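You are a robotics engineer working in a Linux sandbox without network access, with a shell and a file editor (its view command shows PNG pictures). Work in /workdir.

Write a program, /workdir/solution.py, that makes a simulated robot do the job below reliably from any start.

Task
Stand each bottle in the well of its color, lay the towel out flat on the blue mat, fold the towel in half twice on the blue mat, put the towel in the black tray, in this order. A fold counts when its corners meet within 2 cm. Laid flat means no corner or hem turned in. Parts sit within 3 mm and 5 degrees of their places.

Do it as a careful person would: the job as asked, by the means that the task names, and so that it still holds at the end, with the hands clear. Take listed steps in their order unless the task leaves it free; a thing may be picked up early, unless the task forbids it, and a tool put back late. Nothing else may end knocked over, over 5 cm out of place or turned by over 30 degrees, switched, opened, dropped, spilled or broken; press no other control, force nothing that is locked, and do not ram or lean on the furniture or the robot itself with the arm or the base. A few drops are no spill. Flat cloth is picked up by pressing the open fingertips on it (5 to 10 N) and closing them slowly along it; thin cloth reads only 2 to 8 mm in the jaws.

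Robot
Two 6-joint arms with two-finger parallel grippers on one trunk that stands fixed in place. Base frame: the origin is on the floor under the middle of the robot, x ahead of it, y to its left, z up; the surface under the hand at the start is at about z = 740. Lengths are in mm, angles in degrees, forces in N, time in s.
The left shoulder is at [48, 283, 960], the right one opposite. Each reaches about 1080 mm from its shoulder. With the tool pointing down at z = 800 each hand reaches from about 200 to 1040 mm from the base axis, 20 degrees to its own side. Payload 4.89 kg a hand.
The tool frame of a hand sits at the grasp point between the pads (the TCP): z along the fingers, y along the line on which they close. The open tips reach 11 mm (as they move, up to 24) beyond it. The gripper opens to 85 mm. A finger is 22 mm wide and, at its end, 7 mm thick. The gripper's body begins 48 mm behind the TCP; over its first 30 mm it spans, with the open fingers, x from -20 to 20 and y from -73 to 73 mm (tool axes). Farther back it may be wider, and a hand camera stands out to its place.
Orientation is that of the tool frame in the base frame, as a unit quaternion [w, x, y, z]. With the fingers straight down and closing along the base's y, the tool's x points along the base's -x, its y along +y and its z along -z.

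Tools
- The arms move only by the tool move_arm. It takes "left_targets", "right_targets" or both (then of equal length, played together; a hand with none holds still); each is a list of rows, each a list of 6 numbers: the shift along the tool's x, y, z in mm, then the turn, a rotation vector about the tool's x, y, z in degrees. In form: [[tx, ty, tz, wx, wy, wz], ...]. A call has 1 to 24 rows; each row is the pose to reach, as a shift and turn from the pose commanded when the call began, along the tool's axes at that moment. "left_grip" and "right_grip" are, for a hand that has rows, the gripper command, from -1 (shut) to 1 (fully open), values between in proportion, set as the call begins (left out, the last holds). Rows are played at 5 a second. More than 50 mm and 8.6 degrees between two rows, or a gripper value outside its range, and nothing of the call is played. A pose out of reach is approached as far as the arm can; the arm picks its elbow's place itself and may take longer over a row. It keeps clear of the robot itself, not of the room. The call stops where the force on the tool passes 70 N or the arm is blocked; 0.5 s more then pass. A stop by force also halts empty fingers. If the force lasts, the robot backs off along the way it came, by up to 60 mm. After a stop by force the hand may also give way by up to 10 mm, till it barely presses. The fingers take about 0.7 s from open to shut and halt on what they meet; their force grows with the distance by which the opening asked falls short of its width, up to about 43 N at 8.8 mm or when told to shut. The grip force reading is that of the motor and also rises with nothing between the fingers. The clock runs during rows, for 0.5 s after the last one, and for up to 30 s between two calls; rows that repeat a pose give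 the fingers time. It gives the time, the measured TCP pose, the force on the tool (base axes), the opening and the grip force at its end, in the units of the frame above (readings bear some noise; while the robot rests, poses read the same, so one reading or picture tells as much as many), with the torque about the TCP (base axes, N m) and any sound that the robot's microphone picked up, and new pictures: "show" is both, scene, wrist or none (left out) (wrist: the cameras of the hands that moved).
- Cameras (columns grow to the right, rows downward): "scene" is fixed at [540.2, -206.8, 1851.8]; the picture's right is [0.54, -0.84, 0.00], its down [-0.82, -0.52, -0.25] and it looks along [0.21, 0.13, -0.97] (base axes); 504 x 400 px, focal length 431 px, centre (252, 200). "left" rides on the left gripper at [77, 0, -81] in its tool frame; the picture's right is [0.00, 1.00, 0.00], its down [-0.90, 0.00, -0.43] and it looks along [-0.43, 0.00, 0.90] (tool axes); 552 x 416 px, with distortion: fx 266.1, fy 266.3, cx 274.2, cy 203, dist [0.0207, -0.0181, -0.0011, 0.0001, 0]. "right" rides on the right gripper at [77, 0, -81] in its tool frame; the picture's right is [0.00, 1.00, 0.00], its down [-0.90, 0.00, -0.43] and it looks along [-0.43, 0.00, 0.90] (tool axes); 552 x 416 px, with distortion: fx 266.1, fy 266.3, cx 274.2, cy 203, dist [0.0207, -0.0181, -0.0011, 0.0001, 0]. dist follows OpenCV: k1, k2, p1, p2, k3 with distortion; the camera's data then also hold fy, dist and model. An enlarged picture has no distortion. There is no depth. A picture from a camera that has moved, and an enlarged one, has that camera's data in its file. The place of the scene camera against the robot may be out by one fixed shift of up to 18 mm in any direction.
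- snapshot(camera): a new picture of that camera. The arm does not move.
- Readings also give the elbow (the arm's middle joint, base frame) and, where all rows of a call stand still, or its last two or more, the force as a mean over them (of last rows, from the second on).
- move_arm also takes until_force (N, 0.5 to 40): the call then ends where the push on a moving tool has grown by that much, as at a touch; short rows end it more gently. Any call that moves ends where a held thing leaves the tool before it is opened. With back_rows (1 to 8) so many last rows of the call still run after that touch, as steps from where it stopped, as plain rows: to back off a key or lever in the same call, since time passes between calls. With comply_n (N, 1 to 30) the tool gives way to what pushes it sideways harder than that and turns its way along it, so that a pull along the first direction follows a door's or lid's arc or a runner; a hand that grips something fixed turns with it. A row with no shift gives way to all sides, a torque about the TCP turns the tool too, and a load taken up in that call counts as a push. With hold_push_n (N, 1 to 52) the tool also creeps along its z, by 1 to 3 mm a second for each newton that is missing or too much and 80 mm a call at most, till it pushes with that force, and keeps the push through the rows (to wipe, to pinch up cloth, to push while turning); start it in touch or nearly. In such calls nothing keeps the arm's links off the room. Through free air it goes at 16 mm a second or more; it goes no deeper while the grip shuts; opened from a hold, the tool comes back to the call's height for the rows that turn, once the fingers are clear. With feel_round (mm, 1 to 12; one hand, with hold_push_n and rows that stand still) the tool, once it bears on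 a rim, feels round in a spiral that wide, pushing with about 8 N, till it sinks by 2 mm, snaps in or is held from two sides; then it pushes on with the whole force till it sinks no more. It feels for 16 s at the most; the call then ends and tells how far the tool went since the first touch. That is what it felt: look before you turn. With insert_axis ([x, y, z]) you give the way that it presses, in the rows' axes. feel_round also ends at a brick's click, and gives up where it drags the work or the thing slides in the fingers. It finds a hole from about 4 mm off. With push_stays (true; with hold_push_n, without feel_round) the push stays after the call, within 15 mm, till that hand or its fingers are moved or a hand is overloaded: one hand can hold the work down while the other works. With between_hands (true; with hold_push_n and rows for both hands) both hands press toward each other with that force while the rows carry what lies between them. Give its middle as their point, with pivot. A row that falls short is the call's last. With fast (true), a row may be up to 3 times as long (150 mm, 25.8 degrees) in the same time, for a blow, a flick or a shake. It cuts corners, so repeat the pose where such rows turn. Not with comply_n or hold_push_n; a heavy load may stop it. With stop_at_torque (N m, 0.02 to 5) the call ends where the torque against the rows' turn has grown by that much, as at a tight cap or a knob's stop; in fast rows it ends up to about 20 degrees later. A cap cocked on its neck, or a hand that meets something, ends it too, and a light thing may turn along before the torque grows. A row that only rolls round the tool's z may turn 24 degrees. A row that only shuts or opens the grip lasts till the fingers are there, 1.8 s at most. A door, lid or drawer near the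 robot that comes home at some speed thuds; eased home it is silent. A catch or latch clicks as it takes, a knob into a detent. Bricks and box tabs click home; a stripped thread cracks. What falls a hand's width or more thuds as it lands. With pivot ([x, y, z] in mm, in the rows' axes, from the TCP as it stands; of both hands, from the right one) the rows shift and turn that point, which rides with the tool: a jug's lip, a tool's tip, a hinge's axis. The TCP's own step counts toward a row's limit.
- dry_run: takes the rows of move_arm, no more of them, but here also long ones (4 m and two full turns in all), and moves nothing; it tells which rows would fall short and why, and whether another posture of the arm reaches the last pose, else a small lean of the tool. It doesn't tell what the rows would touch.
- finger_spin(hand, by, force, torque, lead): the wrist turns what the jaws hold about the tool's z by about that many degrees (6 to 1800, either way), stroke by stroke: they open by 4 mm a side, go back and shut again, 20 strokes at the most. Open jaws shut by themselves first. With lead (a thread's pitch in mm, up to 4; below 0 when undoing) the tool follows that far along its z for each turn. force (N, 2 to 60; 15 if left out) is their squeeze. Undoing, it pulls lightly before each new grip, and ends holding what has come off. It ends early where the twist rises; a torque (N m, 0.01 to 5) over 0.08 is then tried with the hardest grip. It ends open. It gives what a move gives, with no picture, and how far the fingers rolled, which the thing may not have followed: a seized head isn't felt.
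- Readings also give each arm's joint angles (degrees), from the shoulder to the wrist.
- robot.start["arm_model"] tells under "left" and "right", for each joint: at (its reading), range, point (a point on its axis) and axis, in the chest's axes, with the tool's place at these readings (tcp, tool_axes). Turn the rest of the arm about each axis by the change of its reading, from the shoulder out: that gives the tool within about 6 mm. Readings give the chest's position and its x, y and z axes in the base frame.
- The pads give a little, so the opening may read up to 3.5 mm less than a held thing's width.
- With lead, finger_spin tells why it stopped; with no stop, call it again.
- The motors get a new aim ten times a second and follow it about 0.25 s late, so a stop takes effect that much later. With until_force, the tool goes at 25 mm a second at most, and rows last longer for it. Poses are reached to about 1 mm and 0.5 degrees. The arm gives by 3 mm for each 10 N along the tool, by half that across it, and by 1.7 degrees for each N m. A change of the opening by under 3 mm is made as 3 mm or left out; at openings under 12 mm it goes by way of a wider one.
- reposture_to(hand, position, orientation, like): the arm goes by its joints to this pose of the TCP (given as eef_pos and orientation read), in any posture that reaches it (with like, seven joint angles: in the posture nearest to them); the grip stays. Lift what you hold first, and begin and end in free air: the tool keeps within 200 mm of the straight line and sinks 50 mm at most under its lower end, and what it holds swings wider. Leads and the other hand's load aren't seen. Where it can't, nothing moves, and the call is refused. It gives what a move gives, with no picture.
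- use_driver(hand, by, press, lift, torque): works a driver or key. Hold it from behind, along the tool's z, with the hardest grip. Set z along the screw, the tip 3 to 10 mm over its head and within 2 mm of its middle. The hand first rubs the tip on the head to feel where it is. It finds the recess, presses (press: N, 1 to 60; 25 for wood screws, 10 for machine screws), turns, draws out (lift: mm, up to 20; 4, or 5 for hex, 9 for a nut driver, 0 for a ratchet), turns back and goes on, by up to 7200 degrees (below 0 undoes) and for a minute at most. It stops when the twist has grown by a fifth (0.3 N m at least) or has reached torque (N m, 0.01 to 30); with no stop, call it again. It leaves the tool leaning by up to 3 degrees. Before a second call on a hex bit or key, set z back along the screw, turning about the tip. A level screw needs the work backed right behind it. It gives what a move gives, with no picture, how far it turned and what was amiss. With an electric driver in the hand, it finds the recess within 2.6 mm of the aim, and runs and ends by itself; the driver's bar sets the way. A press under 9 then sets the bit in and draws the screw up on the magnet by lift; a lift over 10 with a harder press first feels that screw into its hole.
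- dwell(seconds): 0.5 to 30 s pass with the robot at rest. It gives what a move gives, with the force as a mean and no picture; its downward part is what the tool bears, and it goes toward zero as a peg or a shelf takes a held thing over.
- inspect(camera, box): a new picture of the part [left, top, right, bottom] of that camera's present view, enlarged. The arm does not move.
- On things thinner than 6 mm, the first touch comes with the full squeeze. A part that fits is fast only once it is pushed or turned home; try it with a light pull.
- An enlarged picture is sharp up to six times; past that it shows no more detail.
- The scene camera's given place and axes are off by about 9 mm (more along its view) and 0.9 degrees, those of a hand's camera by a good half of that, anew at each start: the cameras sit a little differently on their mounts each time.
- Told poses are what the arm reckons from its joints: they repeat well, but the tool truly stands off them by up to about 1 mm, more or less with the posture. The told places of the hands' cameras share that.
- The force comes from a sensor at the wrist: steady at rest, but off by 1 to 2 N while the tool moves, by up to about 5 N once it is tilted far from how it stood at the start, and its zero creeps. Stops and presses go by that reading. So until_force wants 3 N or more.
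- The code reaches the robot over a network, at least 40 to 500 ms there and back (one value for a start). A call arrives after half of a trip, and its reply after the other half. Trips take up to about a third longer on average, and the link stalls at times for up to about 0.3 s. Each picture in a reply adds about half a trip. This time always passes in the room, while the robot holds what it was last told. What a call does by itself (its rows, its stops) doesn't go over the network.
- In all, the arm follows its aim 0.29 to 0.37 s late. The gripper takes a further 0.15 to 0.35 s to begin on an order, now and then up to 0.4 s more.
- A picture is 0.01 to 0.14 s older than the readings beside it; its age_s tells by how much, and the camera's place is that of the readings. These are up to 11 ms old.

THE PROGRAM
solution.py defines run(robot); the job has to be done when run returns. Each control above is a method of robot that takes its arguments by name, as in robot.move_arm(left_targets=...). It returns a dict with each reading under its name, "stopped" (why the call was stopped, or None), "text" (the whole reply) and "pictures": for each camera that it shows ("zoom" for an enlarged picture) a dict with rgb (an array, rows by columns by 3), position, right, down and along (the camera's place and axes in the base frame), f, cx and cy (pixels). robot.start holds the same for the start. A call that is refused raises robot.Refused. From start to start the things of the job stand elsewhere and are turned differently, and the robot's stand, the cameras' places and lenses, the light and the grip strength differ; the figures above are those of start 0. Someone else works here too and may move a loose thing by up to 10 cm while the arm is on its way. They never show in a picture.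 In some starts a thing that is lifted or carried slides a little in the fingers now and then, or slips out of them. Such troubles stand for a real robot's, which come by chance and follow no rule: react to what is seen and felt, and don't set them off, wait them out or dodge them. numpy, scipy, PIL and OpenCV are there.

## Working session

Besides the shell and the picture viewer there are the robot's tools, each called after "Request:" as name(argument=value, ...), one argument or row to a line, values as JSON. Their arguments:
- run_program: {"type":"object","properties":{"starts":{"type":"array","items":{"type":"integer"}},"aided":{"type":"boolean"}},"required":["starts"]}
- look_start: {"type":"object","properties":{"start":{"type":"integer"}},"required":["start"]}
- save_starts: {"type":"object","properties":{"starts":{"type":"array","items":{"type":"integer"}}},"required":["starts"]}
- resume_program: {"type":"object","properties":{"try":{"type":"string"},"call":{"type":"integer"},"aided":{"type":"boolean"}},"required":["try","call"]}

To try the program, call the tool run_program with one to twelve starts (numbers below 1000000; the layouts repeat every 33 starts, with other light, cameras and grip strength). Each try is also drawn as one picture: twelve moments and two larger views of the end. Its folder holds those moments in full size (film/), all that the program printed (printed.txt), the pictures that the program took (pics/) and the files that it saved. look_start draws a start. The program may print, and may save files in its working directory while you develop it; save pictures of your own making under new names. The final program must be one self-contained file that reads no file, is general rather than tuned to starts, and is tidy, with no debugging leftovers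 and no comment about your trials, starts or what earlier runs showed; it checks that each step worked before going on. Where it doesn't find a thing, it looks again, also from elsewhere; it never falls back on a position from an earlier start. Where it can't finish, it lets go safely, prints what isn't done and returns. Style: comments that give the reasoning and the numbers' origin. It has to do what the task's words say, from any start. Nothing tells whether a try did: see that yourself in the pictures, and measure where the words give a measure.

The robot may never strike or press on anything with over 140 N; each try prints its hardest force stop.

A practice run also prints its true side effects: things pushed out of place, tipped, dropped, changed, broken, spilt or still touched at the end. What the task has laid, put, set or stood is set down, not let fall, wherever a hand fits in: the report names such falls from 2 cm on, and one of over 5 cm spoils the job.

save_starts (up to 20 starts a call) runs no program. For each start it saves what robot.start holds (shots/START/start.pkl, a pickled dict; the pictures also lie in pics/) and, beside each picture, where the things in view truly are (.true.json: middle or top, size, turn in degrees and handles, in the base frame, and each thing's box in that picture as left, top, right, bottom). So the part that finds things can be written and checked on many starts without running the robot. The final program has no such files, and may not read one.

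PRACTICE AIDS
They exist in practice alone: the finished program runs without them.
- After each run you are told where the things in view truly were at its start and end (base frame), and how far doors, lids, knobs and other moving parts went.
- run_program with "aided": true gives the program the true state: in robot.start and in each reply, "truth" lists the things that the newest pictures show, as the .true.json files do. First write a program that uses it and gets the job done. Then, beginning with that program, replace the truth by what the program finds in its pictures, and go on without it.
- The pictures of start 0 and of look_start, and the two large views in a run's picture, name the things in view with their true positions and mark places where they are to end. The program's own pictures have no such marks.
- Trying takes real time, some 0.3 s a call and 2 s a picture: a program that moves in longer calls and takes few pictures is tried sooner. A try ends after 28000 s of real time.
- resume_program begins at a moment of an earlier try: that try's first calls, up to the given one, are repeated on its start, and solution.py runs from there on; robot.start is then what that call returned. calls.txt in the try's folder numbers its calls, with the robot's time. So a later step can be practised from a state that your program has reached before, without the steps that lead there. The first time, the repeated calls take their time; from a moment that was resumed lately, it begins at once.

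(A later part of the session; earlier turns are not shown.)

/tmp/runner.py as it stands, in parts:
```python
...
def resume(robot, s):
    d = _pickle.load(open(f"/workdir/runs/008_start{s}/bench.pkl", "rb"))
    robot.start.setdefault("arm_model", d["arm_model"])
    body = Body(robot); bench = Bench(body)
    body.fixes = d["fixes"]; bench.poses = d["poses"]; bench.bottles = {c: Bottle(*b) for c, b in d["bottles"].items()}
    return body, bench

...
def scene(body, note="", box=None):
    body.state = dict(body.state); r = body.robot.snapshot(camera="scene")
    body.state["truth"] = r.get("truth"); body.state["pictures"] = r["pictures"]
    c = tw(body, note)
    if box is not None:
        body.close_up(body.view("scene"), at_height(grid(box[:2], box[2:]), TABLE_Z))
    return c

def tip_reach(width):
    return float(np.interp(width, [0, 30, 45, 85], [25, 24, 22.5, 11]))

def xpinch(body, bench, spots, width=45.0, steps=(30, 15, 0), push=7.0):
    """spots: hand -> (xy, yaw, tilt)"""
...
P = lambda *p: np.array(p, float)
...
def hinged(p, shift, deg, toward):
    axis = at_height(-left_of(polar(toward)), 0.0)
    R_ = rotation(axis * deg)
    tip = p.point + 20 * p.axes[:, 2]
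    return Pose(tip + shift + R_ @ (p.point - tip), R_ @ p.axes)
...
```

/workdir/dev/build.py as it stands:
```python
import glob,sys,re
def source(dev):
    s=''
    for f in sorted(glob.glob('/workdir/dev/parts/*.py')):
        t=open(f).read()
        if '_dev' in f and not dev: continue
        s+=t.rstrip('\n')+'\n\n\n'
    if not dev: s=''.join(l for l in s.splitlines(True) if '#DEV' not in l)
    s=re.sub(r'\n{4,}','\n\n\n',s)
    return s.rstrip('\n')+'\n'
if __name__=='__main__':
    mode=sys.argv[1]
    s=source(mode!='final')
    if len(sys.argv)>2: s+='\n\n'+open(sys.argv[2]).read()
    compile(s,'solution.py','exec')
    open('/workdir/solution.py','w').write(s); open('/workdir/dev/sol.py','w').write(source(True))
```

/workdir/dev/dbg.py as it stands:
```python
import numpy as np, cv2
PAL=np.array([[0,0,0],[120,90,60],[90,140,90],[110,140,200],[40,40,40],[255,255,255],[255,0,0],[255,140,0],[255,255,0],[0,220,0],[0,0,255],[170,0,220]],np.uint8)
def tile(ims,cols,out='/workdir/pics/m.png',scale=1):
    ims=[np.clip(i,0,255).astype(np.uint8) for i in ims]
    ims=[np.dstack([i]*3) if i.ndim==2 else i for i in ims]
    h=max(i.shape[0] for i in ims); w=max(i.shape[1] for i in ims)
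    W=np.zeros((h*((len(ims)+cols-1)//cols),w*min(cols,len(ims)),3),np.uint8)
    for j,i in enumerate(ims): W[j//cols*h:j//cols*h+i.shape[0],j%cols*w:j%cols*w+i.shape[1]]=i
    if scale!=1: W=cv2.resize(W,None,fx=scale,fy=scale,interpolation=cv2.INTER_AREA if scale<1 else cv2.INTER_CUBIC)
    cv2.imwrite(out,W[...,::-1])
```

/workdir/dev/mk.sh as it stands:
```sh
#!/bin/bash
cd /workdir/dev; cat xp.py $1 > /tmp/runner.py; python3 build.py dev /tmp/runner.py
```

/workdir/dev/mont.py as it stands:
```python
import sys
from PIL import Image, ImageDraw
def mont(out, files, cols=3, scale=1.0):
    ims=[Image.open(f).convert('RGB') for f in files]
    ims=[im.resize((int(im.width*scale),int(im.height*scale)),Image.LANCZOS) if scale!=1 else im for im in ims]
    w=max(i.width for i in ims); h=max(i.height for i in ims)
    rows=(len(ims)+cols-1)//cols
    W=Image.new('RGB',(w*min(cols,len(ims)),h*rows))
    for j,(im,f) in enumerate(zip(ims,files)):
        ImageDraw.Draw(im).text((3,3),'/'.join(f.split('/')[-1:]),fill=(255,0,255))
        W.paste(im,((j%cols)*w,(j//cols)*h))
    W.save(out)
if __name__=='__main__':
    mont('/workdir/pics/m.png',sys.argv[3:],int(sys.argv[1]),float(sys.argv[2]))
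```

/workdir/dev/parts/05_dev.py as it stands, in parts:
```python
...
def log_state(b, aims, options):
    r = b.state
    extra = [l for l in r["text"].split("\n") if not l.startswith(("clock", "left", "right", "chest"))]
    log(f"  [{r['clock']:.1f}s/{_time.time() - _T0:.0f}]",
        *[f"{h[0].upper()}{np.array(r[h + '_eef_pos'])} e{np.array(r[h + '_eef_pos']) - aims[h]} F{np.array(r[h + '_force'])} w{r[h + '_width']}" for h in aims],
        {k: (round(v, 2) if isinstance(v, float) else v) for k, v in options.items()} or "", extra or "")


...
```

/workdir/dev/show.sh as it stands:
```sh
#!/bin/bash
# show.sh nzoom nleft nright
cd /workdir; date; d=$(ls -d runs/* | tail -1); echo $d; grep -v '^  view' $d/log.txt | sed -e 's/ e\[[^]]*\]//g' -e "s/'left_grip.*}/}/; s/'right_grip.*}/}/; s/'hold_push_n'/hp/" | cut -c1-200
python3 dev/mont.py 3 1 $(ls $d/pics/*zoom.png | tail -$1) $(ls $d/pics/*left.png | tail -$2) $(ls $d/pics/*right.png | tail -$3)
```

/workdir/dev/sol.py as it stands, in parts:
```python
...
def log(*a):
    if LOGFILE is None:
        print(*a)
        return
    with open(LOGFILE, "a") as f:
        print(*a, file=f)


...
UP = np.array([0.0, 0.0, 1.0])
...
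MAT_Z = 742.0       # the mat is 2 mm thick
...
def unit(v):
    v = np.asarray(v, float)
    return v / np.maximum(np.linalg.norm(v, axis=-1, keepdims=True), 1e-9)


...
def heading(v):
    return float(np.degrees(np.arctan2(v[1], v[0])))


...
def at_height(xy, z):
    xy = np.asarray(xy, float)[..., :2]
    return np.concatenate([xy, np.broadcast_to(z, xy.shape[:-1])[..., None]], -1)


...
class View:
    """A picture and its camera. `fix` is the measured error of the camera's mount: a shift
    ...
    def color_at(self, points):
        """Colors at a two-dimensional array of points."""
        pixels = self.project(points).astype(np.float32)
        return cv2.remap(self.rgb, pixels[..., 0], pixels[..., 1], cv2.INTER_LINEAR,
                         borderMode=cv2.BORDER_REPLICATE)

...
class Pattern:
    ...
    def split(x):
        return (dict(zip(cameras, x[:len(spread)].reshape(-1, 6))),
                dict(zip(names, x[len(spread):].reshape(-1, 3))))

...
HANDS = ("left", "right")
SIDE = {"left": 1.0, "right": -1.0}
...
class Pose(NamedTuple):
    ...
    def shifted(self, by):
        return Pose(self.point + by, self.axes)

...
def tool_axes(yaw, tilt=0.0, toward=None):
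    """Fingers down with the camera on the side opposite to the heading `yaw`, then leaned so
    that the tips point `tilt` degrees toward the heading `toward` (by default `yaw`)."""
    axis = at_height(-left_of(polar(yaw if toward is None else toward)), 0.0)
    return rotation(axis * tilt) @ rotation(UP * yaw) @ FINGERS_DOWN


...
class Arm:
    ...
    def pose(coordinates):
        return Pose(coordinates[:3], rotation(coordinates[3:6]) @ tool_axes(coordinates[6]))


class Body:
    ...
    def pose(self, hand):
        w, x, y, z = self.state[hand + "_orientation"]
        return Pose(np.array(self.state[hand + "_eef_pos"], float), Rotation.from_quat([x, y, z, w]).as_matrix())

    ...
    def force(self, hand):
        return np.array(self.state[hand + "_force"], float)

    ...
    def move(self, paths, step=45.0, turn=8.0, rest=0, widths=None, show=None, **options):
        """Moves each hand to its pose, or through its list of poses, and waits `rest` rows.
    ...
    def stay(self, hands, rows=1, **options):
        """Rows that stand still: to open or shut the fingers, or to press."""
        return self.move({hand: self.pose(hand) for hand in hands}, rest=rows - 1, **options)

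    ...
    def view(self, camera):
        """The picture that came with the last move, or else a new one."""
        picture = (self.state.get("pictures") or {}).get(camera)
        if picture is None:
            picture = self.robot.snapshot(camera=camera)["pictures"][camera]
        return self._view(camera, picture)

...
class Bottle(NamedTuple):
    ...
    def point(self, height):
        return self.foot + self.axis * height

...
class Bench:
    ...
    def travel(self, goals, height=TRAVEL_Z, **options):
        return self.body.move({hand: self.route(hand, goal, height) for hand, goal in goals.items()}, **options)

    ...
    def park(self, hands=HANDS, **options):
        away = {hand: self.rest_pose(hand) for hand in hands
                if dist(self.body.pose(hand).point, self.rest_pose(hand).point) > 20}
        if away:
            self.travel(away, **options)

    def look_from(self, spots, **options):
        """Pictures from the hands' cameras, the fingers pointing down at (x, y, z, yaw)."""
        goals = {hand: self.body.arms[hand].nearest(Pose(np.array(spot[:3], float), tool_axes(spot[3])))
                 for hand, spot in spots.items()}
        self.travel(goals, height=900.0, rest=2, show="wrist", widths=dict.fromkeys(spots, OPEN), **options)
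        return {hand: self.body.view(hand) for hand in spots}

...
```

View /workdir/pics/m.png

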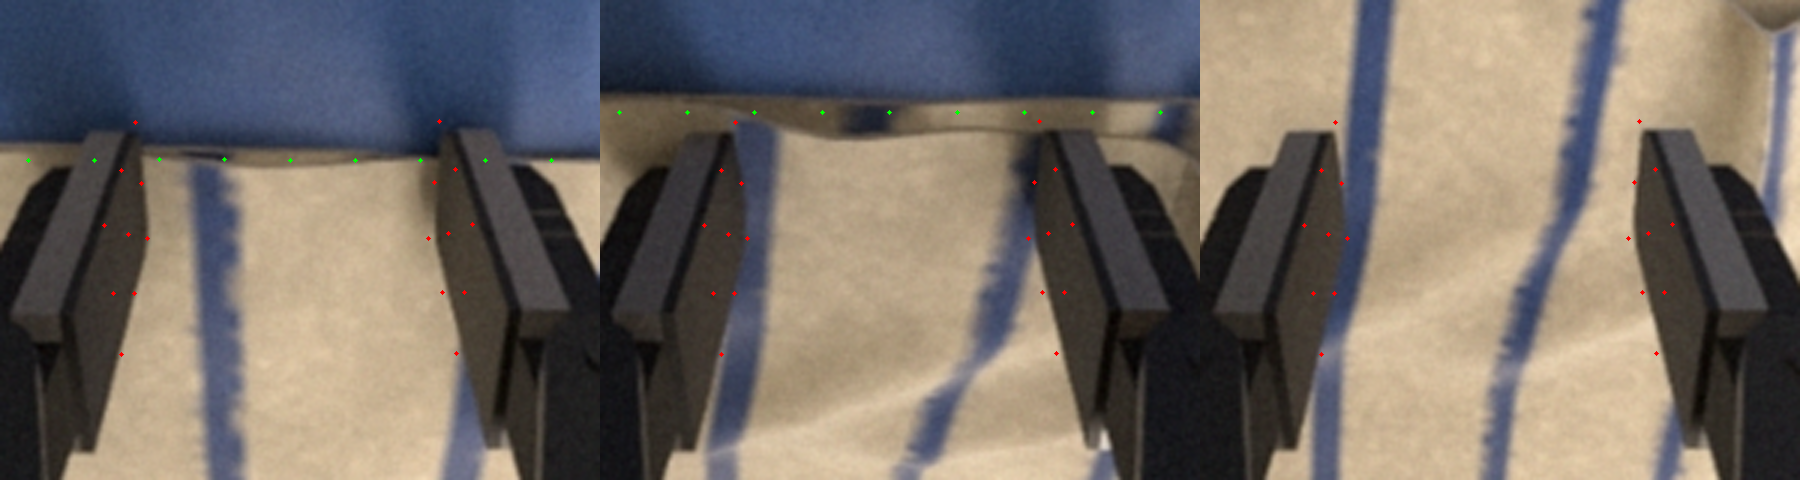

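```bash
cd /workdir; cat > dev/r1.py <<'E'
def run(robot):
    body, bench = resume(robot, 0)
    mx, my, _ = bench.poses["mat"]
    box = [600, 1020, my - 260, my + 300]
    c, mid = scene(body, "flat")
    far, near = (c[1] + c[2])[:2] / 2 - [0, 4.5], (c[0] + c[3])[:2] / 2 - [0, 4.5]
    d = unit(far - near); yaw = heading(d)
    xpinch(body, bench, {"left": (far - 14 * d, yaw, 25), "right": (near + 14 * d, yaw, 25)}, width=45, steps=(30, 15, 0))
    p = {k: body.pose(k) for k in HANDS}
    hg = {"left": 25, "right": 0}
    body.move({k: [hinged(p[k], P(0, 0, 100), hg[k] / 2, -90), hinged(p[k], P(0, -40, 215), hg[k], -90)] for k in HANDS}, step=25, rest=3)
    body.move({k: [hinged(p[k], s, hg[k], -90) for s in (P(0, -25, 175), P(0, 70, 80), P(0, 160, 10))] for k in HANDS}, step=20, rest=2)
    body.stay(HANDS, widths=dict.fromkeys(HANDS, 25))
    body.move({k: body.pose(k).shifted(P(0, 25, 70)) for k in HANDS}, step=20, rest=1)
    bench.park(rest=2)
    c, mid = scene(body, "fold 1", box)
    hem = (c[2] + c[3])[:2] / 2; x = hem[0]
    log("hem", hem)
    xpinch(body, bench, {"left": (P(x, hem[1] + 204 - 18), -90, 15), "right": (P(x, hem[1] + 8), 90, 15)}, width=45, steps=(30, 15, 0))
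    p = {k: body.pose(k) for k in HANDS}
    body.move({k: [hinged(p[k], P(0, 0, 100), 0, 0), hinged(p[k], P(50, -60, 170), 10, 0)] for k in HANDS}, step=25, rest=3)
    scene(body, "lifted", box)
    body.move({k: [hinged(p[k], s, 10, 0) for s in (P(40, -60, 130), P(-30, -60, 60), P(-100, -60, 10))] for k in HANDS}, step=20, rest=2)
    body.stay(HANDS, widths=dict.fromkeys(HANDS, 25))
    body.move({k: body.pose(k).shifted(P(-25, 0, 70)) for k in HANDS}, step=20, rest=1)
    bench.park(rest=2)
    c, mid = scene(body, "released", box)
    bench.look_from({"right": (770, my, 900, 0)})
E
dev/mk.sh r1.py
```

```text
(no output)
```

Request:
resume_program(
  try="014_start0",
  call=137,
  aided=true,
)

```text
start 0: the program ran to its end; ended at 437 s after 30 calls; force stops 0; side effects: none; picture: runs/018_start0/film.png
truly, at the start (base frame, mm): color wheel caddy middle [679.0, -420.0, 758.0], turned 174.0 degrees; white squeeze bottle middle [763.0, 25.0, 798.0], turned 161.0 degrees; red squeeze bottle middle [891.0, -103.0, 798.0], turned -124.0 degrees; orange squeeze bottle middle [690.0, -121.0, 798.0], turned 110.0 degrees; yellow squeeze bottle middle [929.0, 96.0, 798.0], turned 71.0 degrees; green squeeze bottle middle [799.0, 85.0, 798.0], turned 108.0 degrees; blue squeeze bottle middle [785.0, -202.0, 798.0], turned -51.0 degrees; purple squeeze bottle middle [769.0, -78.0, 798.0], turned 33.0 degrees; towel middle [829.0, 377.0, 761.0], its own corners [[791.0, 335.0, 741.0], [929.0, 346.0, 754.0], [869.0, 404.0, 753.0], [686.0, 426.0, 741.0]], 27% lying open; blue mat top [815.0, -15.0, 742.0], turned -90.0 degrees; linen tray top [910.0, -429.0, 744.0], turned -101.0 degrees
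truly, at the end (base frame, mm): color wheel caddy middle [679.0, -420.0, 758.0], turned 174.0 degrees; white squeeze bottle middle [680.0, -420.0, 804.0], turned 161.0 degrees; red squeeze bottle middle [647.0, -464.0, 804.0], turned -64.0 degrees; orange squeeze bottle middle [624.0, -414.0, 804.0], turned 115.0 degrees; yellow squeeze bottle middle [657.0, -370.0, 804.0], turned -28.0 degrees; green squeeze bottle middle [712.0, -376.0, 804.0], turned 88.0 degrees; blue squeeze bottle middle [734.0, -425.0, 804.0], turned -52.0 degrees; purple squeeze bottle middle [702.0, -470.0, 804.0], turned -12.0 degrees; towel middle [787.0, -27.0, 751.0], its own corners [[817.0, -114.0, 764.0], [827.0, -127.0, 768.0], [947.0, -47.0, 748.0], [655.0, -35.0, 745.0]], 36% lying open; blue mat top [815.0, -15.0, 742.0], turned -90.0 degrees; linen tray top [910.0, -429.0, 744.0], turned -101.0 degrees; leaflet middle [1180.0, 8.0, 873.0], turned -82.0 degrees
```

```bash
/workdir/dev/show.sh 3 0 3 | grep -v '^  \[.*w[1-9][0-9]'; tail -3 /workdir/runs/018_start0/calls.txt
```

```text
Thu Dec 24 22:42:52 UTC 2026
runs/018_start0
TRUTH flat [[662, -222, 744], [954, -215, 743], [946, 179, 743], [652, 169, 743]] 0.98 751.0
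  [378.8s/100] L[928.7 -21.1 768.8] F[-2.5  3.5  8.5] w2.0 R[662.2 -29.4 769.8] F[-1.5 -1.6 10.4] w3.2 {hp: 7.0, } 
  [382.7s/119] L[929.1 -55.4 977.7] F[-0.6  1.3  0. ] w2.0 R[664.8 -70.7 979.8] F[ 0.9 -0.9 -2.4] w2.0  
  [387.2s/142] L[929.  146.3 776.9] F[-0.4  0.7  0.3] w2.0 R[661.7 131.  780.3] F[ 1.6 -2.1 -1.2] w2.0  
TRUTH fold 1 [[655, -50, 743], [951, -46, 754], [947, -47, 747], [655, -34, 743]] 0.51 759.0
hem [801.  -40.5]
  [412.7s/208] L[800.2 149.8 767.5] F[-4.7  2.9  5.5] w0.0 R[801.4 -37.5 770.1] F[-3.4 -0.2  8. ] w2.3 {hp: 7.0, } 
  [416.6s/224] L[846.3  91.1 935.1] F[-0.3  1.2  0.1] w0.0 R[847.3 -97.8 936.3] F[ 0.2  0.1 -1. ] w2.3  
TRUTH lifted [[881, -116, 787], [897, -129, 802], [947, -47, 748], [655, -35, 745]] 0.33 927.0
  [421.5s/246] L[697.7  89.5 776.5] F[-0.2  0.9  0.4] w0.0 R[698.4 -97.5 780.2] F[0.7 0.1 0.1] w2.3  
TRUTH released [[817, -114, 764], [827, -127, 768], [947, -47, 748], [655, -35, 745]] 0.36 778.0
165 430.9 s snapshot
166 431.4 s inspect
167 437.1 s move_arm
```

View /workdir/pics/m.png

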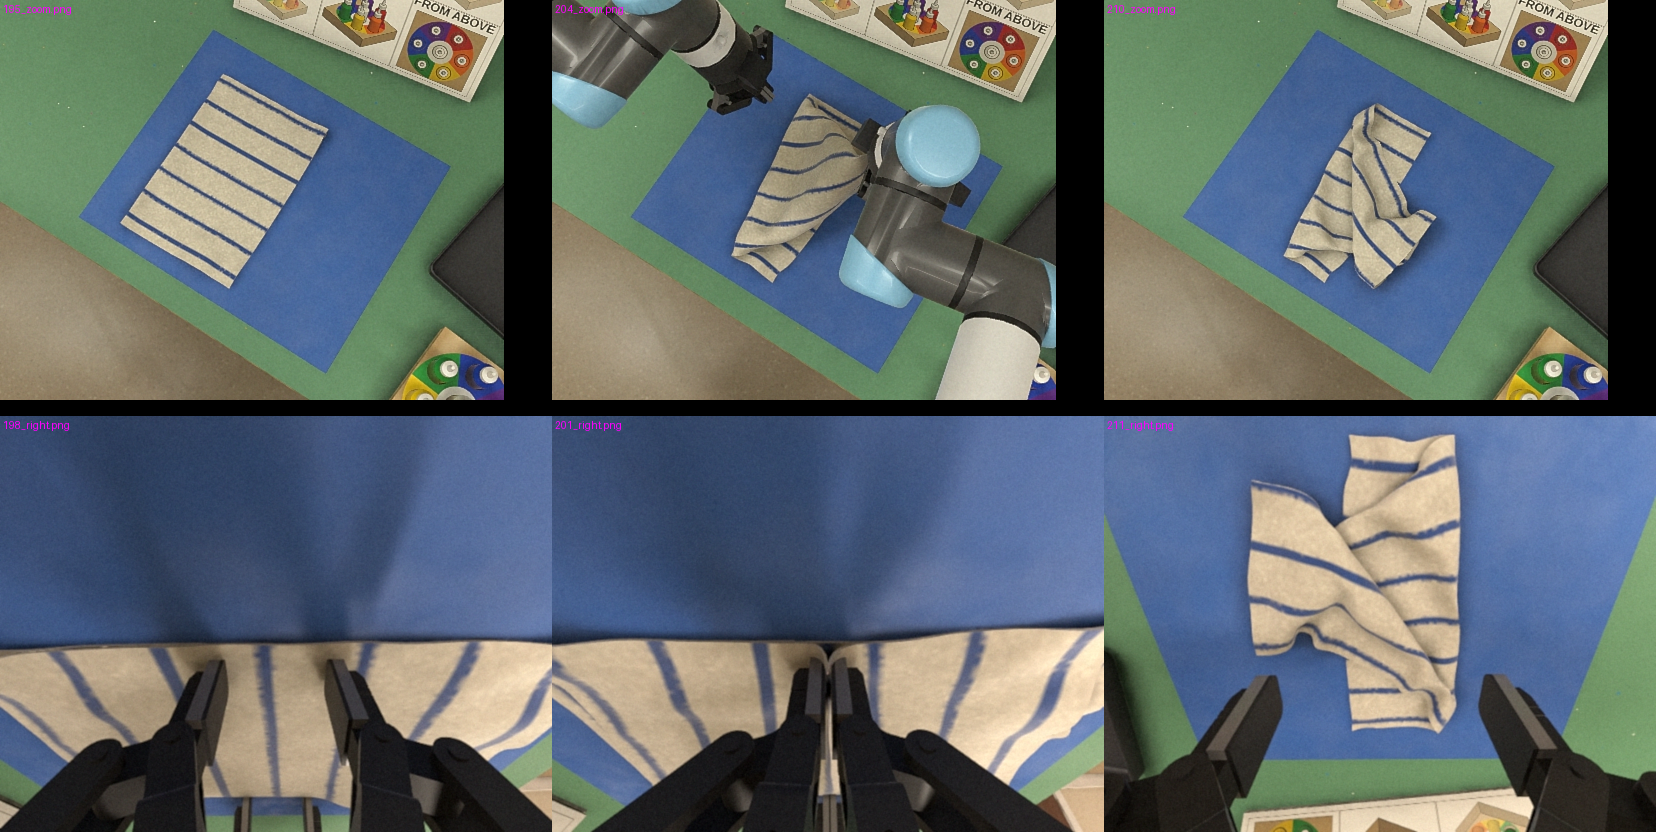

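```bash
cd /workdir; python3 - <<'E'
p='dev/parts/05_dev.py'
s=open(p).read()
s=s.replace('''w{r[h + '_width']}" for h in aims],''','''w{r[h + '_width']}"
          + (f" T{100 * np.array(r[h + '_ft_torque']) @ b.pose(h).axes} lev{np.degrees(b.pose(h).axes[2, 1]):.2f}" if "hold_push_n" in options else "") for h in aims],''')
open(p,'w').write(s)
E
cat > dev/r1.py <<'E'
def run(robot):
    body, bench = resume(robot, 0)
    mx, my, _ = bench.poses["mat"]
    box = [600, 1020, my - 260, my + 300]
    x = 800
    down = Pose(P(x, -40 + 20, MAT_Z + 24.5), tool_axes(90, 0))
    bench.travel({"right": down.shifted(UP * 2)}, height=850.0, widths={"right": 36})
    body.stay(["right"], rows=4, hold_push_n=5.0)
    body.move({"right": body.pose("right").shifted(P(0, 16, 0))}, step=5, hold_push_n=5.0, rest=1)
    body.move({"right": [body.pose("right").shifted(P(0, 0, 15)), body.pose("right").shifted(P(0, -15, 40))]}, step=20, rest=1, show="wrist")
    scene(body, "dragged")
    xpinch(body, bench, {"left": (P(x, 158 - 22), -90, 15), "right": (P(x, -41 + 11), 90, 15)}, width=40, steps=(27, 14, 0))
    p = {k: body.pose(k) for k in HANDS}
    body.move({k: [hinged(p[k], P(0, 0, 100), 0, 0), hinged(p[k], P(50, -60, 170), 10, 0)] for k in HANDS}, step=25, rest=3)
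    scene(body, "lifted", box)
    body.move({k: [hinged(p[k], s, 10, 0) for s in (P(40, -60, 130), P(-30, -60, 60), P(-100, -60, 10))] for k in HANDS}, step=20, rest=2)
    body.stay(HANDS, widths=dict.fromkeys(HANDS, 25))
    body.move({k: body.pose(k).shifted(P(-25, 0, 70)) for k in HANDS}, step=20, rest=1)
    bench.park(rest=2)
    c, mid = scene(body, "released", box)
    bench.look_from({"right": (770, my, 900, 0)})
E
dev/mk.sh r1.py
```

```text
(no output)
```

Request:
resume_program(
  try="015_start0",
  call=152,
  aided=true,
)

```text
start 0: the program ran to its end; ended at 451 s after 21 calls; force stops 0; side effects: none; picture: runs/019_start0/film.png
truly, at the start (base frame, mm): color wheel caddy middle [679.0, -420.0, 758.0], turned 174.0 degrees; white squeeze bottle middle [763.0, 25.0, 798.0], turned 161.0 degrees; red squeeze bottle middle [891.0, -103.0, 798.0], turned -124.0 degrees; orange squeeze bottle middle [690.0, -121.0, 798.0], turned 110.0 degrees; yellow squeeze bottle middle [929.0, 96.0, 798.0], turned 71.0 degrees; green squeeze bottle middle [799.0, 85.0, 798.0], turned 108.0 degrees; blue squeeze bottle middle [785.0, -202.0, 798.0], turned -51.0 degrees; purple squeeze bottle middle [769.0, -78.0, 798.0], turned 33.0 degrees; towel middle [829.0, 377.0, 761.0], its own corners [[791.0, 335.0, 741.0], [929.0, 346.0, 754.0], [869.0, 404.0, 753.0], [686.0, 426.0, 741.0]], 27% lying open; blue mat top [815.0, -15.0, 742.0], turned -90.0 degrees; linen tray top [910.0, -429.0, 744.0], turned -101.0 degrees
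truly, at the end (base frame, mm): color wheel caddy middle [679.0, -420.0, 758.0], turned 174.0 degrees; white squeeze bottle middle [680.0, -420.0, 804.0], turned 161.0 degrees; red squeeze bottle middle [647.0, -464.0, 804.0], turned -64.0 degrees; orange squeeze bottle middle [624.0, -414.0, 804.0], turned 115.0 degrees; yellow squeeze bottle middle [657.0, -370.0, 804.0], turned -28.0 degrees; green squeeze bottle middle [712.0, -376.0, 804.0], turned 88.0 degrees; blue squeeze bottle middle [734.0, -425.0, 804.0], turned -52.0 degrees; purple squeeze bottle middle [702.0, -470.0, 804.0], turned -12.0 degrees; towel middle [758.0, -9.0, 752.0], its own corners [[809.0, -96.0, 750.0], [823.0, -98.0, 755.0], [832.0, -110.0, 749.0], [824.0, -98.0, 743.0]], 26% lying open; blue mat top [815.0, -15.0, 742.0], turned -90.0 degrees; linen tray top [910.0, -429.0, 744.0], turned -101.0 degrees; leaflet middle [1180.0, 8.0, 873.0], turned -82.0 degrees
```

```bash
/workdir/dev/show.sh 2 0 4 | grep -E 'TRUTH|hp' | sed -e 's/{hp.*//'; tail -3 /workdir/runs/019_start0/calls.txt
```

```text
  [402.4s/18] R[801.4 -20.6 768. ] F[-1.2  0.5  4.5] w36.5 T[-1.  8. -1.] lev-0.00 
  [404.6s/28] R[801.9  -5.9 767.3] F[ 0.1 -3.1  5.2] w36.5 T[-3.  2. -1.] lev-0.08 
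TRUTH dragged [[653, -38, 745], [942, -40, 747], [949, -41, 746], [653, -38, 743]] 0.52 758.0
  [415.1s/53] L[800.5 141.6 767.5] F[-1.2  1.3  6.4] w40.3 T[-14.   -2.    1.7] lev0.00 R[799.3 -35.  767.2] F[-1.  -1.9  8. ] w40.9 T[-10.3  13.9   0.7] lev0.11 
  [417.2s/62] L[801.  141.5 768.9] F[0.3 1.8 6.8] w25.5 T[-17.6  -4.    3.7] lev0.48 R[798.  -34.8 768.7] F[-4.9 -0.1  7. ] w27.5 T[-14.    5.9   5.9] lev0.52 
  [419.6s/74] L[801.4 141.1 769.4] F[0.4 1.  6.8] w13.6 T[-14.    0.    1.7] lev0.48 R[798.3 -34.5 769.3] F[-4.6  0.3  8.1] w14.8 T[-15.3   9.8   5.2] lev0.26 
  [425.6s/102] L[800.9 141.3 769.4] F[0.3 1.7 7.8] w5.2 T[-10.9   3.    1.9] lev0.32 R[798.6 -34.5 769.2] F[-3.9  1.7  7.8] w3.2 T[0.5 7.  1.9] lev0.05 
TRUTH lifted [[837, -97, 785], [881, -101, 796], [848, -112, 780], [837, -106, 782]] 0.1 929.0
TRUTH released [[809, -96, 750], [823, -98, 755], [832, -110, 749], [824, -98, 743]] 0.26 773.0
171 443.8 s snapshot
172 444.2 s inspect
173 450.4 s move_arm
```

View /workdir/pics/m.png

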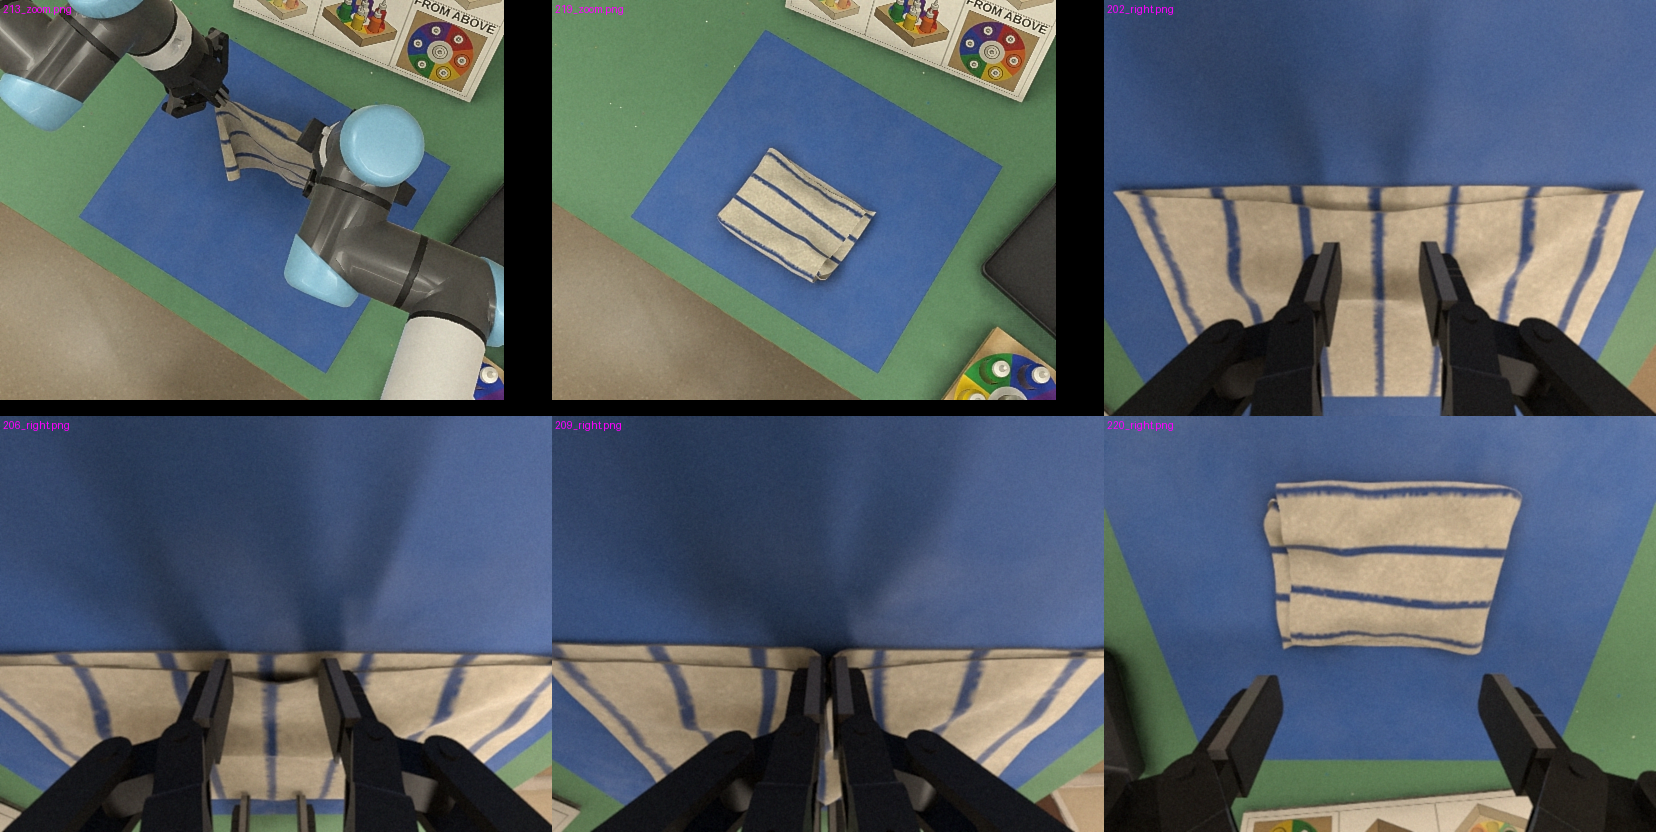

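```bash
cd /workdir; cat > dev/r1.py <<'E'
def ft(body, h):
    ax = body.pose(h).axes
    return np.r_[body.force(h) @ ax, 100 * np.array(body.state[h + "_ft_torque"]) @ ax]

def run(robot):
    body, bench = resume(robot, 0)
    mx, my, _ = bench.poses["mat"]
    c, mid = scene(body, "flat")
    # side edges, closing along x, centred on stripes
    for trial, (share, width, steps) in enumerate(((0.2, 40, (27, 14, 0)), (0.5, 28, (14, 0)), (0.8, 22, (0,)))):
        spots = {"left": (c[3] + (c[2] - c[3]) * share + [0, -14, 0])[:2], "right": (c[0] + (c[1] - c[0]) * share + [0, 14, 0])[:2]}
        down = {h: Pose(at_height(xy, MAT_Z), tool_axes(-90 * SIDE[h], 15)) for h, xy in spots.items()}
        down = {h: p.shifted(-p.axes[:, 2] * 24) for h, p in down.items()}
        bench.travel({h: p.shifted(UP * 9) for h, p in down.items()}, height=820.0, widths=dict.fromkeys(HANDS, width))
        body.stay(HANDS, rows=3)
        zero = {h: ft(body, h) for h in HANDS}
        def rep(note):
            log("FT", trial, note, *[f"{h[0]} {ft(body, h) - zero[h]} lev{np.degrees(body.pose(h).axes[2, 1]):.2f} z{body.pose(h).point[2]:.1f} w{body.width(h)}" for h in HANDS])
        log("FT zero", zero)
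        body.stay(HANDS, rows=6, hold_push_n=7.0, show="wrist"); rep("press")
        if trial == 0:
            for roll in (0.7, -1.4, 0.7):
                body.move({h: hinged(body.pose(h), P(0, 0, 0), roll, 0) for h in HANDS}, rest=3, hold_push_n=7.0); rep(f"roll {roll}")
        for w in steps:
            body.stay(HANDS, rows=1, hold_push_n=7.0, widths=dict.fromkeys(HANDS, w)); rep(f"w {w}")
        body.move({h: body.pose(h).shifted(UP * 6) for h in HANDS}, rest=1, show="wrist"); rep("up")
        scene(body, "FT")
        body.move({h: body.pose(h).shifted(-UP * 4) for h in HANDS})
        body.stay(HANDS, rows=3, hold_push_n=5.0)
        body.stay(HANDS, rows=2, hold_push_n=5.0, widths=dict.fromkeys(HANDS, width))
        body.move({h: body.pose(h).shifted(UP * 20) for h in HANDS})
        scene(body, "FT")
E
dev/mk.sh r1.py
```

```text
(no output)
```

Request:
resume_program(
  try="014_start0",
  call=137,
  aided=true,
)

```text
start 0: the program ran to its end; ended at 430 s after 40 calls; force stops 0; side effects: none; picture: runs/020_start0/film.png
truly, at the start (base frame, mm): color wheel caddy middle [679.0, -420.0, 758.0], turned 174.0 degrees; white squeeze bottle middle [763.0, 25.0, 798.0], turned 161.0 degrees; red squeeze bottle middle [891.0, -103.0, 798.0], turned -124.0 degrees; orange squeeze bottle middle [690.0, -121.0, 798.0], turned 110.0 degrees; yellow squeeze bottle middle [929.0, 96.0, 798.0], turned 71.0 degrees; green squeeze bottle middle [799.0, 85.0, 798.0], turned 108.0 degrees; blue squeeze bottle middle [785.0, -202.0, 798.0], turned -51.0 degrees; purple squeeze bottle middle [769.0, -78.0, 798.0], turned 33.0 degrees; towel middle [829.0, 377.0, 761.0], its own corners [[791.0, 335.0, 741.0], [929.0, 346.0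, 754.0], [869.0, 404.0, 753.0], [686.0, 426.0, 741.0]], 27% lying open; blue mat top [815.0, -15.0, 742.0], turned -90.0 degrees; linen tray top [910.0, -429.0, 744.0], turned -101.0 degrees
truly, at the end (base frame, mm): color wheel caddy middle [679.0, -420.0, 758.0], turned 174.0 degrees; white squeeze bottle middle [680.0, -420.0, 804.0], turned 161.0 degrees; orange squeeze bottle middle [624.0, -414.0, 804.0], turned 115.0 degrees; yellow squeeze bottle middle [657.0, -370.0, 804.0], turned -28.0 degrees; green squeeze bottle middle [712.0, -376.0, 804.0], turned 88.0 degrees; blue squeeze bottle middle [734.0, -425.0, 804.0], turned -52.0 degrees; towel middle [799.0, -22.0, 744.0], its own corners [[661.0, -221.0, 743.0], [945.0, -212.0, 743.0], [931.0, 180.0, 744.0], [663.0, 165.0, 743.0]], 94% lying open; blue mat top [815.0, -15.0, 742.0], turned -90.0 degrees; black tray middle [910.0, -429.0, 752.0], turned -101.0 degrees; leaflet middle [1180.0, 8.0, 873.0], turned -82.0 degrees
```

```bash
cd /workdir; d=runs/020_start0; grep -E 'FT|TRUTH' $d/log.txt; cat > dev/crop.py <<'E'
import sys,cv2,numpy as np
sys.path.insert(0,'/workdir/dev')
from dbg import tile
cols=int(sys.argv[1]); x0,y0,x1,y1=map(int,sys.argv[2].split(',')); sc=float(sys.argv[3])
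tile([cv2.imread(f)[y0:y1,x0:x1,::-1] for f in sys.argv[4:]],cols,scale=sc)
E
python3 dev/crop.py 6 130,190,420,350 1 $(ls $d/pics/*left.png | tail -6) $(ls $d/pics/*right.png | tail -6)
```

```text
TRUTH flat [[662, -222, 744], [954, -215, 743], [946, 179, 743], [652, 169, 743]] 0.98 751.0
FT zero {'left': array([ 0.3, -0.3, -1.2, -4.8, -4. ,  1.3]), 'right': array([-1. , -0.2, -0. , -1.2, 14. , -0.7])}
FT 0 press l [-0.8 -0.5 -3.1  5.3 -4.  -3.5] lev-0.24 z767.3 w40.0 r [ 1.1  1.4 -6.7 -3.4  0.  -1.1] lev0.16 z768.2 w40.0
FT 0 roll 0.7 l [-0.7 -1.5 -6.1 16.2 -3.  -5.3] lev0.25 z767.4 w40.3 r [  2.2   0.8  -7.2 -22.4   0.9  -2.5] lev-0.43 z768.3 w40.3
FT 0 roll -1.4 l [ -0.2  -0.7  -6.2  10.7 -15.   -2.6] lev-0.81 z767.0 w40.3 r [ 0.3  1.3 -7.5  4.7  4.  -2.2] lev0.44 z768.1 w40.3
FT 0 roll 0.7 l [-0.8 -0.2 -6.1 22.5 -7.  -4.9] lev-0.39 z767.2 w40.3 r [ 0.6  0.7 -6.6 -1.1  7.  -0.8] lev-0.04 z768.2 w40.0
FT 0 w 27 l [ 0.  -3.6 -5.5 14.2 -1.  -4.8] lev-0.32 z768.4 w26.7 r [-1.3  1.5 -5.9 -8.8  4.   5.5] lev0.20 z769.1 w27.3
FT 0 w 14 l [ -3.9  -1.8  -4.8   8.7 -13.   -2.4] lev0.09 z769.1 w12.8 r [-1.8  2.7 -7.9 -5.9  0.   4.7] lev0.20 z770.0 w14.8
FT 0 w 0 l [ -4.   -1.4  -4.8  13.5 -10.   -3.6] lev-0.14 z768.7 w4.9 r [-1.6  1.9 -7.8 -4.1 -8.   4.2] lev-0.08 z769.9 w1.7
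FT 0 up l [-0.6 -0.4  0.7 -4.1 -2.   0.1] lev-0.22 z771.4 w2.0 r [-0.   0.3  0.3  5.2 -7.   3.8] lev0.00 z772.3 w1.7
TRUTH FT [[675, -226, 743], [945, -217, 743], [935, 181, 743], [674, 171, 743]] 0.93 757.0
TRUTH FT [[661, -220, 743], [945, -217, 743], [935, 181, 743], [662, 165, 743]] 0.94 758.0
FT zero {'left': array([ 0.5, -0. , -0.6, -1. , -8. ,  0.3]), 'right': array([-0.9,  0.2,  0. ,  4.1, 14. , -0.1])}
FT 1 press l [ 1.9 -1.9 -6.5 -6.1  7.  -3.6] lev0.00 z768.5 w28.1 r [ -1.1  -0.   -6.7 -10.2   2.    0.7] lev-0.08 z767.9 w28.1
FT 1 w 14 l [-1.5 -1.5 -7.2 12.6  3.  -3.3] lev-0.08 z769.0 w14.5 r [-1.5  1.5 -7.8 -4.6 -5.   2.2] lev-0.24 z768.6 w15.9
FT 1 w 0 l [-1.  -1.8 -6.6 -4.1 -0.   0. ] lev0.00 z768.5 w0.0 r [-1.3  1.8 -6.2 -4.3  1.   3.3] lev0.18 z769.3 w0.0
FT 1 up l [ 0.4 -0.2  0.3 -2.9 -3.   0.7] lev-0.08 z771.3 w0.0 r [ 0.1  0.3 -0.1  4.4 -3.   1. ] lev0.26 z771.5 w0.0
TRUTH FT [[661, -221, 743], [939, -216, 743], [932, 182, 743], [663, 165, 743]] 0.93 758.0
TRUTH FT [[661, -221, 743], [940, -215, 743], [932, 182, 743], [663, 165, 743]] 0.94 759.0
FT zero {'left': array([  1.1,  -0. ,  -1.6,  -2.2, -17. ,  -0.4]), 'right': array([-0.8, -0.1, -0.3, -1.2, 12. , -0.7])}
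FT 2 press l [-0.5 -0.3 -2.2  0.7 12.  -1.2] lev-0.09 z768.4 w22.0 r [ 0.1  0.8 -7.3  4.2  3.   4. ] lev-0.04 z769.0 w22.0
FT 2 w 0 l [-1.  -0.9 -6.7 -5.1 19.   0.3] lev0.40 z768.6 w0.0 r [-0.3  4.4 -7.5 -7.7  2.   6.2] lev0.25 z769.5 w0.0
FT 2 up l [-0.5 -0.1  0.7 -0.5  8.   2.1] lev0.14 z770.4 w0.0 r [ 0.1  0.2 -0.   2.7 -3.   2.3] lev0.09 z771.3 w0.0
TRUTH FT [[661, -221, 743], [943, -212, 743], [931, 180, 743], [663, 165, 743]] 0.94 758.0
TRUTH FT [[661, -221, 743], [945, -212, 743], [931, 180, 744], [663, 165, 743]] 0.94 758.0
```

View /workdir/pics/m.png

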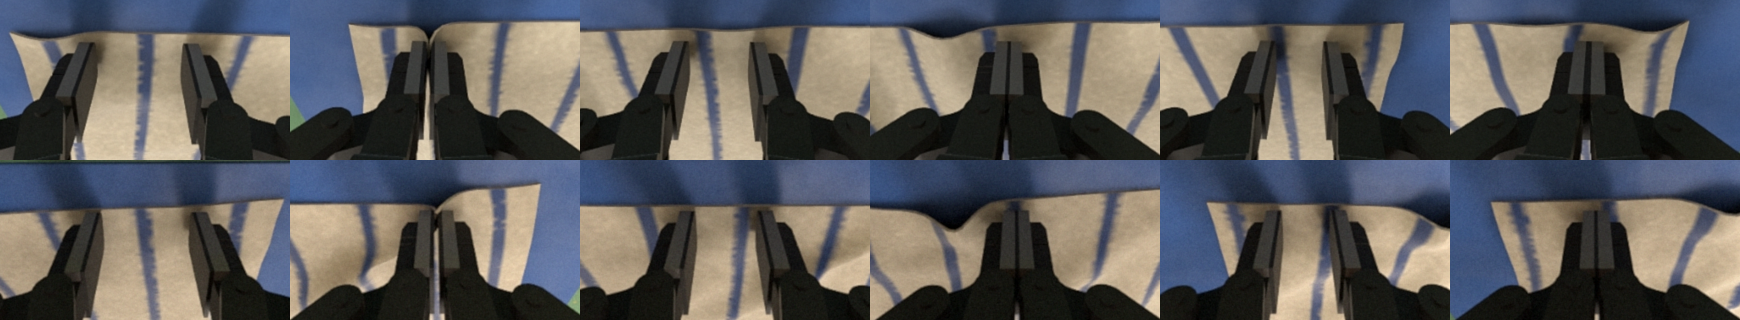

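```bash
cd /workdir; cat > dev/r1.py <<'E'
def run(robot):
    body, bench = resume(robot, 0)
    mx, my, _ = bench.poses["mat"]
    c, mid = scene(body, "flat")
    for trial, (share, width, steps, push) in enumerate(((0.5, 60, (50, 38, 25, 12, 0), 8.0), (0.22, 60, (30, 0), 8.0), (0.78, 75, (60, 45, 30, 15, 0), 8.0))):
        spots = {"left": (c[3] + (c[2] - c[3]) * share + [0, -14, 0])[:2], "right": (c[0] + (c[1] - c[0]) * share + [0, 14, 0])[:2]}
        down = {h: Pose(at_height(xy, MAT_Z), tool_axes(-90 * SIDE[h], 15)) for h, xy in spots.items()}
        down = {h: p.shifted(-p.axes[:, 2] * (tip_reach(width) + 1.5)) for h, p in down.items()}
        bench.travel({h: p.shifted(UP * 7) for h, p in down.items()}, height=820.0, widths=dict.fromkeys(HANDS, width))
        body.stay(HANDS, rows=6, hold_push_n=push, show="wrist")
        for h in HANDS: body.view(h)
        for w in steps:
            body.stay(HANDS, rows=1, hold_push_n=push, widths=dict.fromkeys(HANDS, w), show="wrist" if w == 0 else None)
        for h in HANDS: body.view(h)
        scene(body, "FT")
        for w in (20, 40, width):
            body.stay(HANDS, rows=2, hold_push_n=push, widths=dict.fromkeys(HANDS, w))
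        body.move({h: body.pose(h).shifted(UP * 20) for h in HANDS})
        scene(body, "FT")
E
dev/mk.sh r1.py; cat > dev/gather.py <<'E'
import sys,glob; sys.path.insert(0,'/workdir/dev')
import build,pickle; exec(build.source(True))
from dbg import tile
ims=[]
vs=[pickle.load(open(f,'rb')) for f in sorted(glob.glob(sys.argv[1]+'/v*.pkl'))]
for h in HANDS:
    L=[d for d in vs if d['camera']==h]
    for a,b in zip(L[::2],L[1::2]):
        p=np.array(a['state'][h+'_eef_pos']); rows=[]
        for d in (a,b):
            v=View(h,d['picture'],d['fix'],d['gain'])
            xs=np.arange(-110,110,.4); ys=np.arange(-18,30,.4)*-SIDE[h]
            pts=at_height(np.stack(np.meshgrid(p[0]+xs,p[1]+ys),-1),744.)
            im=v.color_at(pts); im[:,::25,0]*=.85; im[:,275]=(255,0,0); rows.append(im)
        ims.append(np.vstack(rows))
tile(ims,len(ims)//2)
E
```

```text
(no output)
```

Request:
resume_program(
  try="014_start0",
  call=137,
  aided=true,
)

```text
start 0: the program ran to its end; ended at 438 s after 37 calls; force stops 0; side effects: none; picture: runs/021_start0/film.png
truly, at the start (base frame, mm): color wheel caddy middle [679.0, -420.0, 758.0], turned 174.0 degrees; white squeeze bottle middle [763.0, 25.0, 798.0], turned 161.0 degrees; red squeeze bottle middle [891.0, -103.0, 798.0], turned -124.0 degrees; orange squeeze bottle middle [690.0, -121.0, 798.0], turned 110.0 degrees; yellow squeeze bottle middle [929.0, 96.0, 798.0], turned 71.0 degrees; green squeeze bottle middle [799.0, 85.0, 798.0], turned 108.0 degrees; blue squeeze bottle middle [785.0, -202.0, 798.0], turned -51.0 degrees; purple squeeze bottle middle [769.0, -78.0, 798.0], turned 33.0 degrees; towel middle [829.0, 377.0, 761.0], its own corners [[791.0, 335.0, 741.0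], [929.0, 346.0, 754.0], [869.0, 404.0, 753.0], [686.0, 426.0, 741.0]], 27% lying open; blue mat top [815.0, -15.0, 742.0], turned -90.0 degrees; linen tray top [910.0, -429.0, 744.0], turned -101.0 degrees
truly, at the end (base frame, mm): color wheel caddy middle [679.0, -420.0, 758.0], turned 174.0 degrees; white squeeze bottle middle [680.0, -420.0, 804.0], turned 161.0 degrees; orange squeeze bottle middle [624.0, -414.0, 804.0], turned 115.0 degrees; yellow squeeze bottle middle [657.0, -370.0, 804.0], turned -28.0 degrees; green squeeze bottle middle [712.0, -376.0, 804.0], turned 88.0 degrees; blue squeeze bottle middle [734.0, -425.0, 804.0], turned -52.0 degrees; towel middle [808.0, -19.0, 747.0], its own corners [[684.0, -222.0, 744.0], [927.0, -206.0, 743.0], [913.0, 183.0, 743.0], [678.0, 167.0, 743.0]], 82% lying open; blue mat top [815.0, -15.0, 742.0], turned -90.0 degrees; black tray middle [910.0, -429.0, 752.0], turned -101.0 degrees; leaflet middle [1180.0, 8.0, 873.0], turned -82.0 degrees
```

```bash
cd /workdir; d=runs/021_start0; grep -E 'TRUTH|grip.: -1' $d/log.txt | sed -e 's/ e\[[^]]*\]//g; s/{.*//'; python3 dev/gather.py $d
```

```text
TRUTH flat [[662, -222, 744], [954, -215, 743], [946, 179, 743], [652, 169, 743]] 0.98 751.0
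  [382.1s/54] L[798.2 165.  768.2] F[-1.6  0.4  6.2] w2.9 T[-3.2 -6.  -0.2] lev-0.32 R[ 808.5 -209.2  768.9] F[-3.   0.4  7.5] w2.3 T[-3.1  6.   3.9] lev0.02 
TRUTH FT [[680, -224, 743], [939, -215, 743], [928, 182, 743], [672, 172, 743]] 0.91 760.0
TRUTH FT [[679, -223, 743], [945, -212, 743], [929, 182, 743], [669, 170, 743]] 0.92 760.0
  [403.2s/124] L[715.3 161.4 768.4] F[-3.7  0.7  6.9] w2.9 T[  4.6 -11.   -2.2] lev-0.01 R[ 725.7 -210.4  768.8] F[-3.8  1.9  8.9] w2.0 T[-9.7 -8.  -1.5] lev-0.10 
TRUTH FT [[708, -221, 743], [947, -211, 744], [929, 182, 743], [696, 168, 743]] 0.86 766.0
TRUTH FT [[688, -221, 743], [947, -211, 744], [929, 181, 743], [678, 167, 743]] 0.88 764.0
  [429.7s/204] L[880.1 165.7 768.9] F[-5.6 -1.   8.4] w4.9 T[14.7 -5.  -3. ] lev-0.14 R[ 890.8 -205.8  769.7] F[-2.   0.9  8.3] w5.2 T[-3.6 -0.   2. ] lev-0.18 
TRUTH FT [[684, -222, 744], [911, -207, 743], [882, 181, 743], [678, 167, 743]] 0.8 766.0
TRUTH FT [[684, -222, 744], [927, -206, 743], [913, 183, 743], [678, 167, 743]] 0.82 767.0
```

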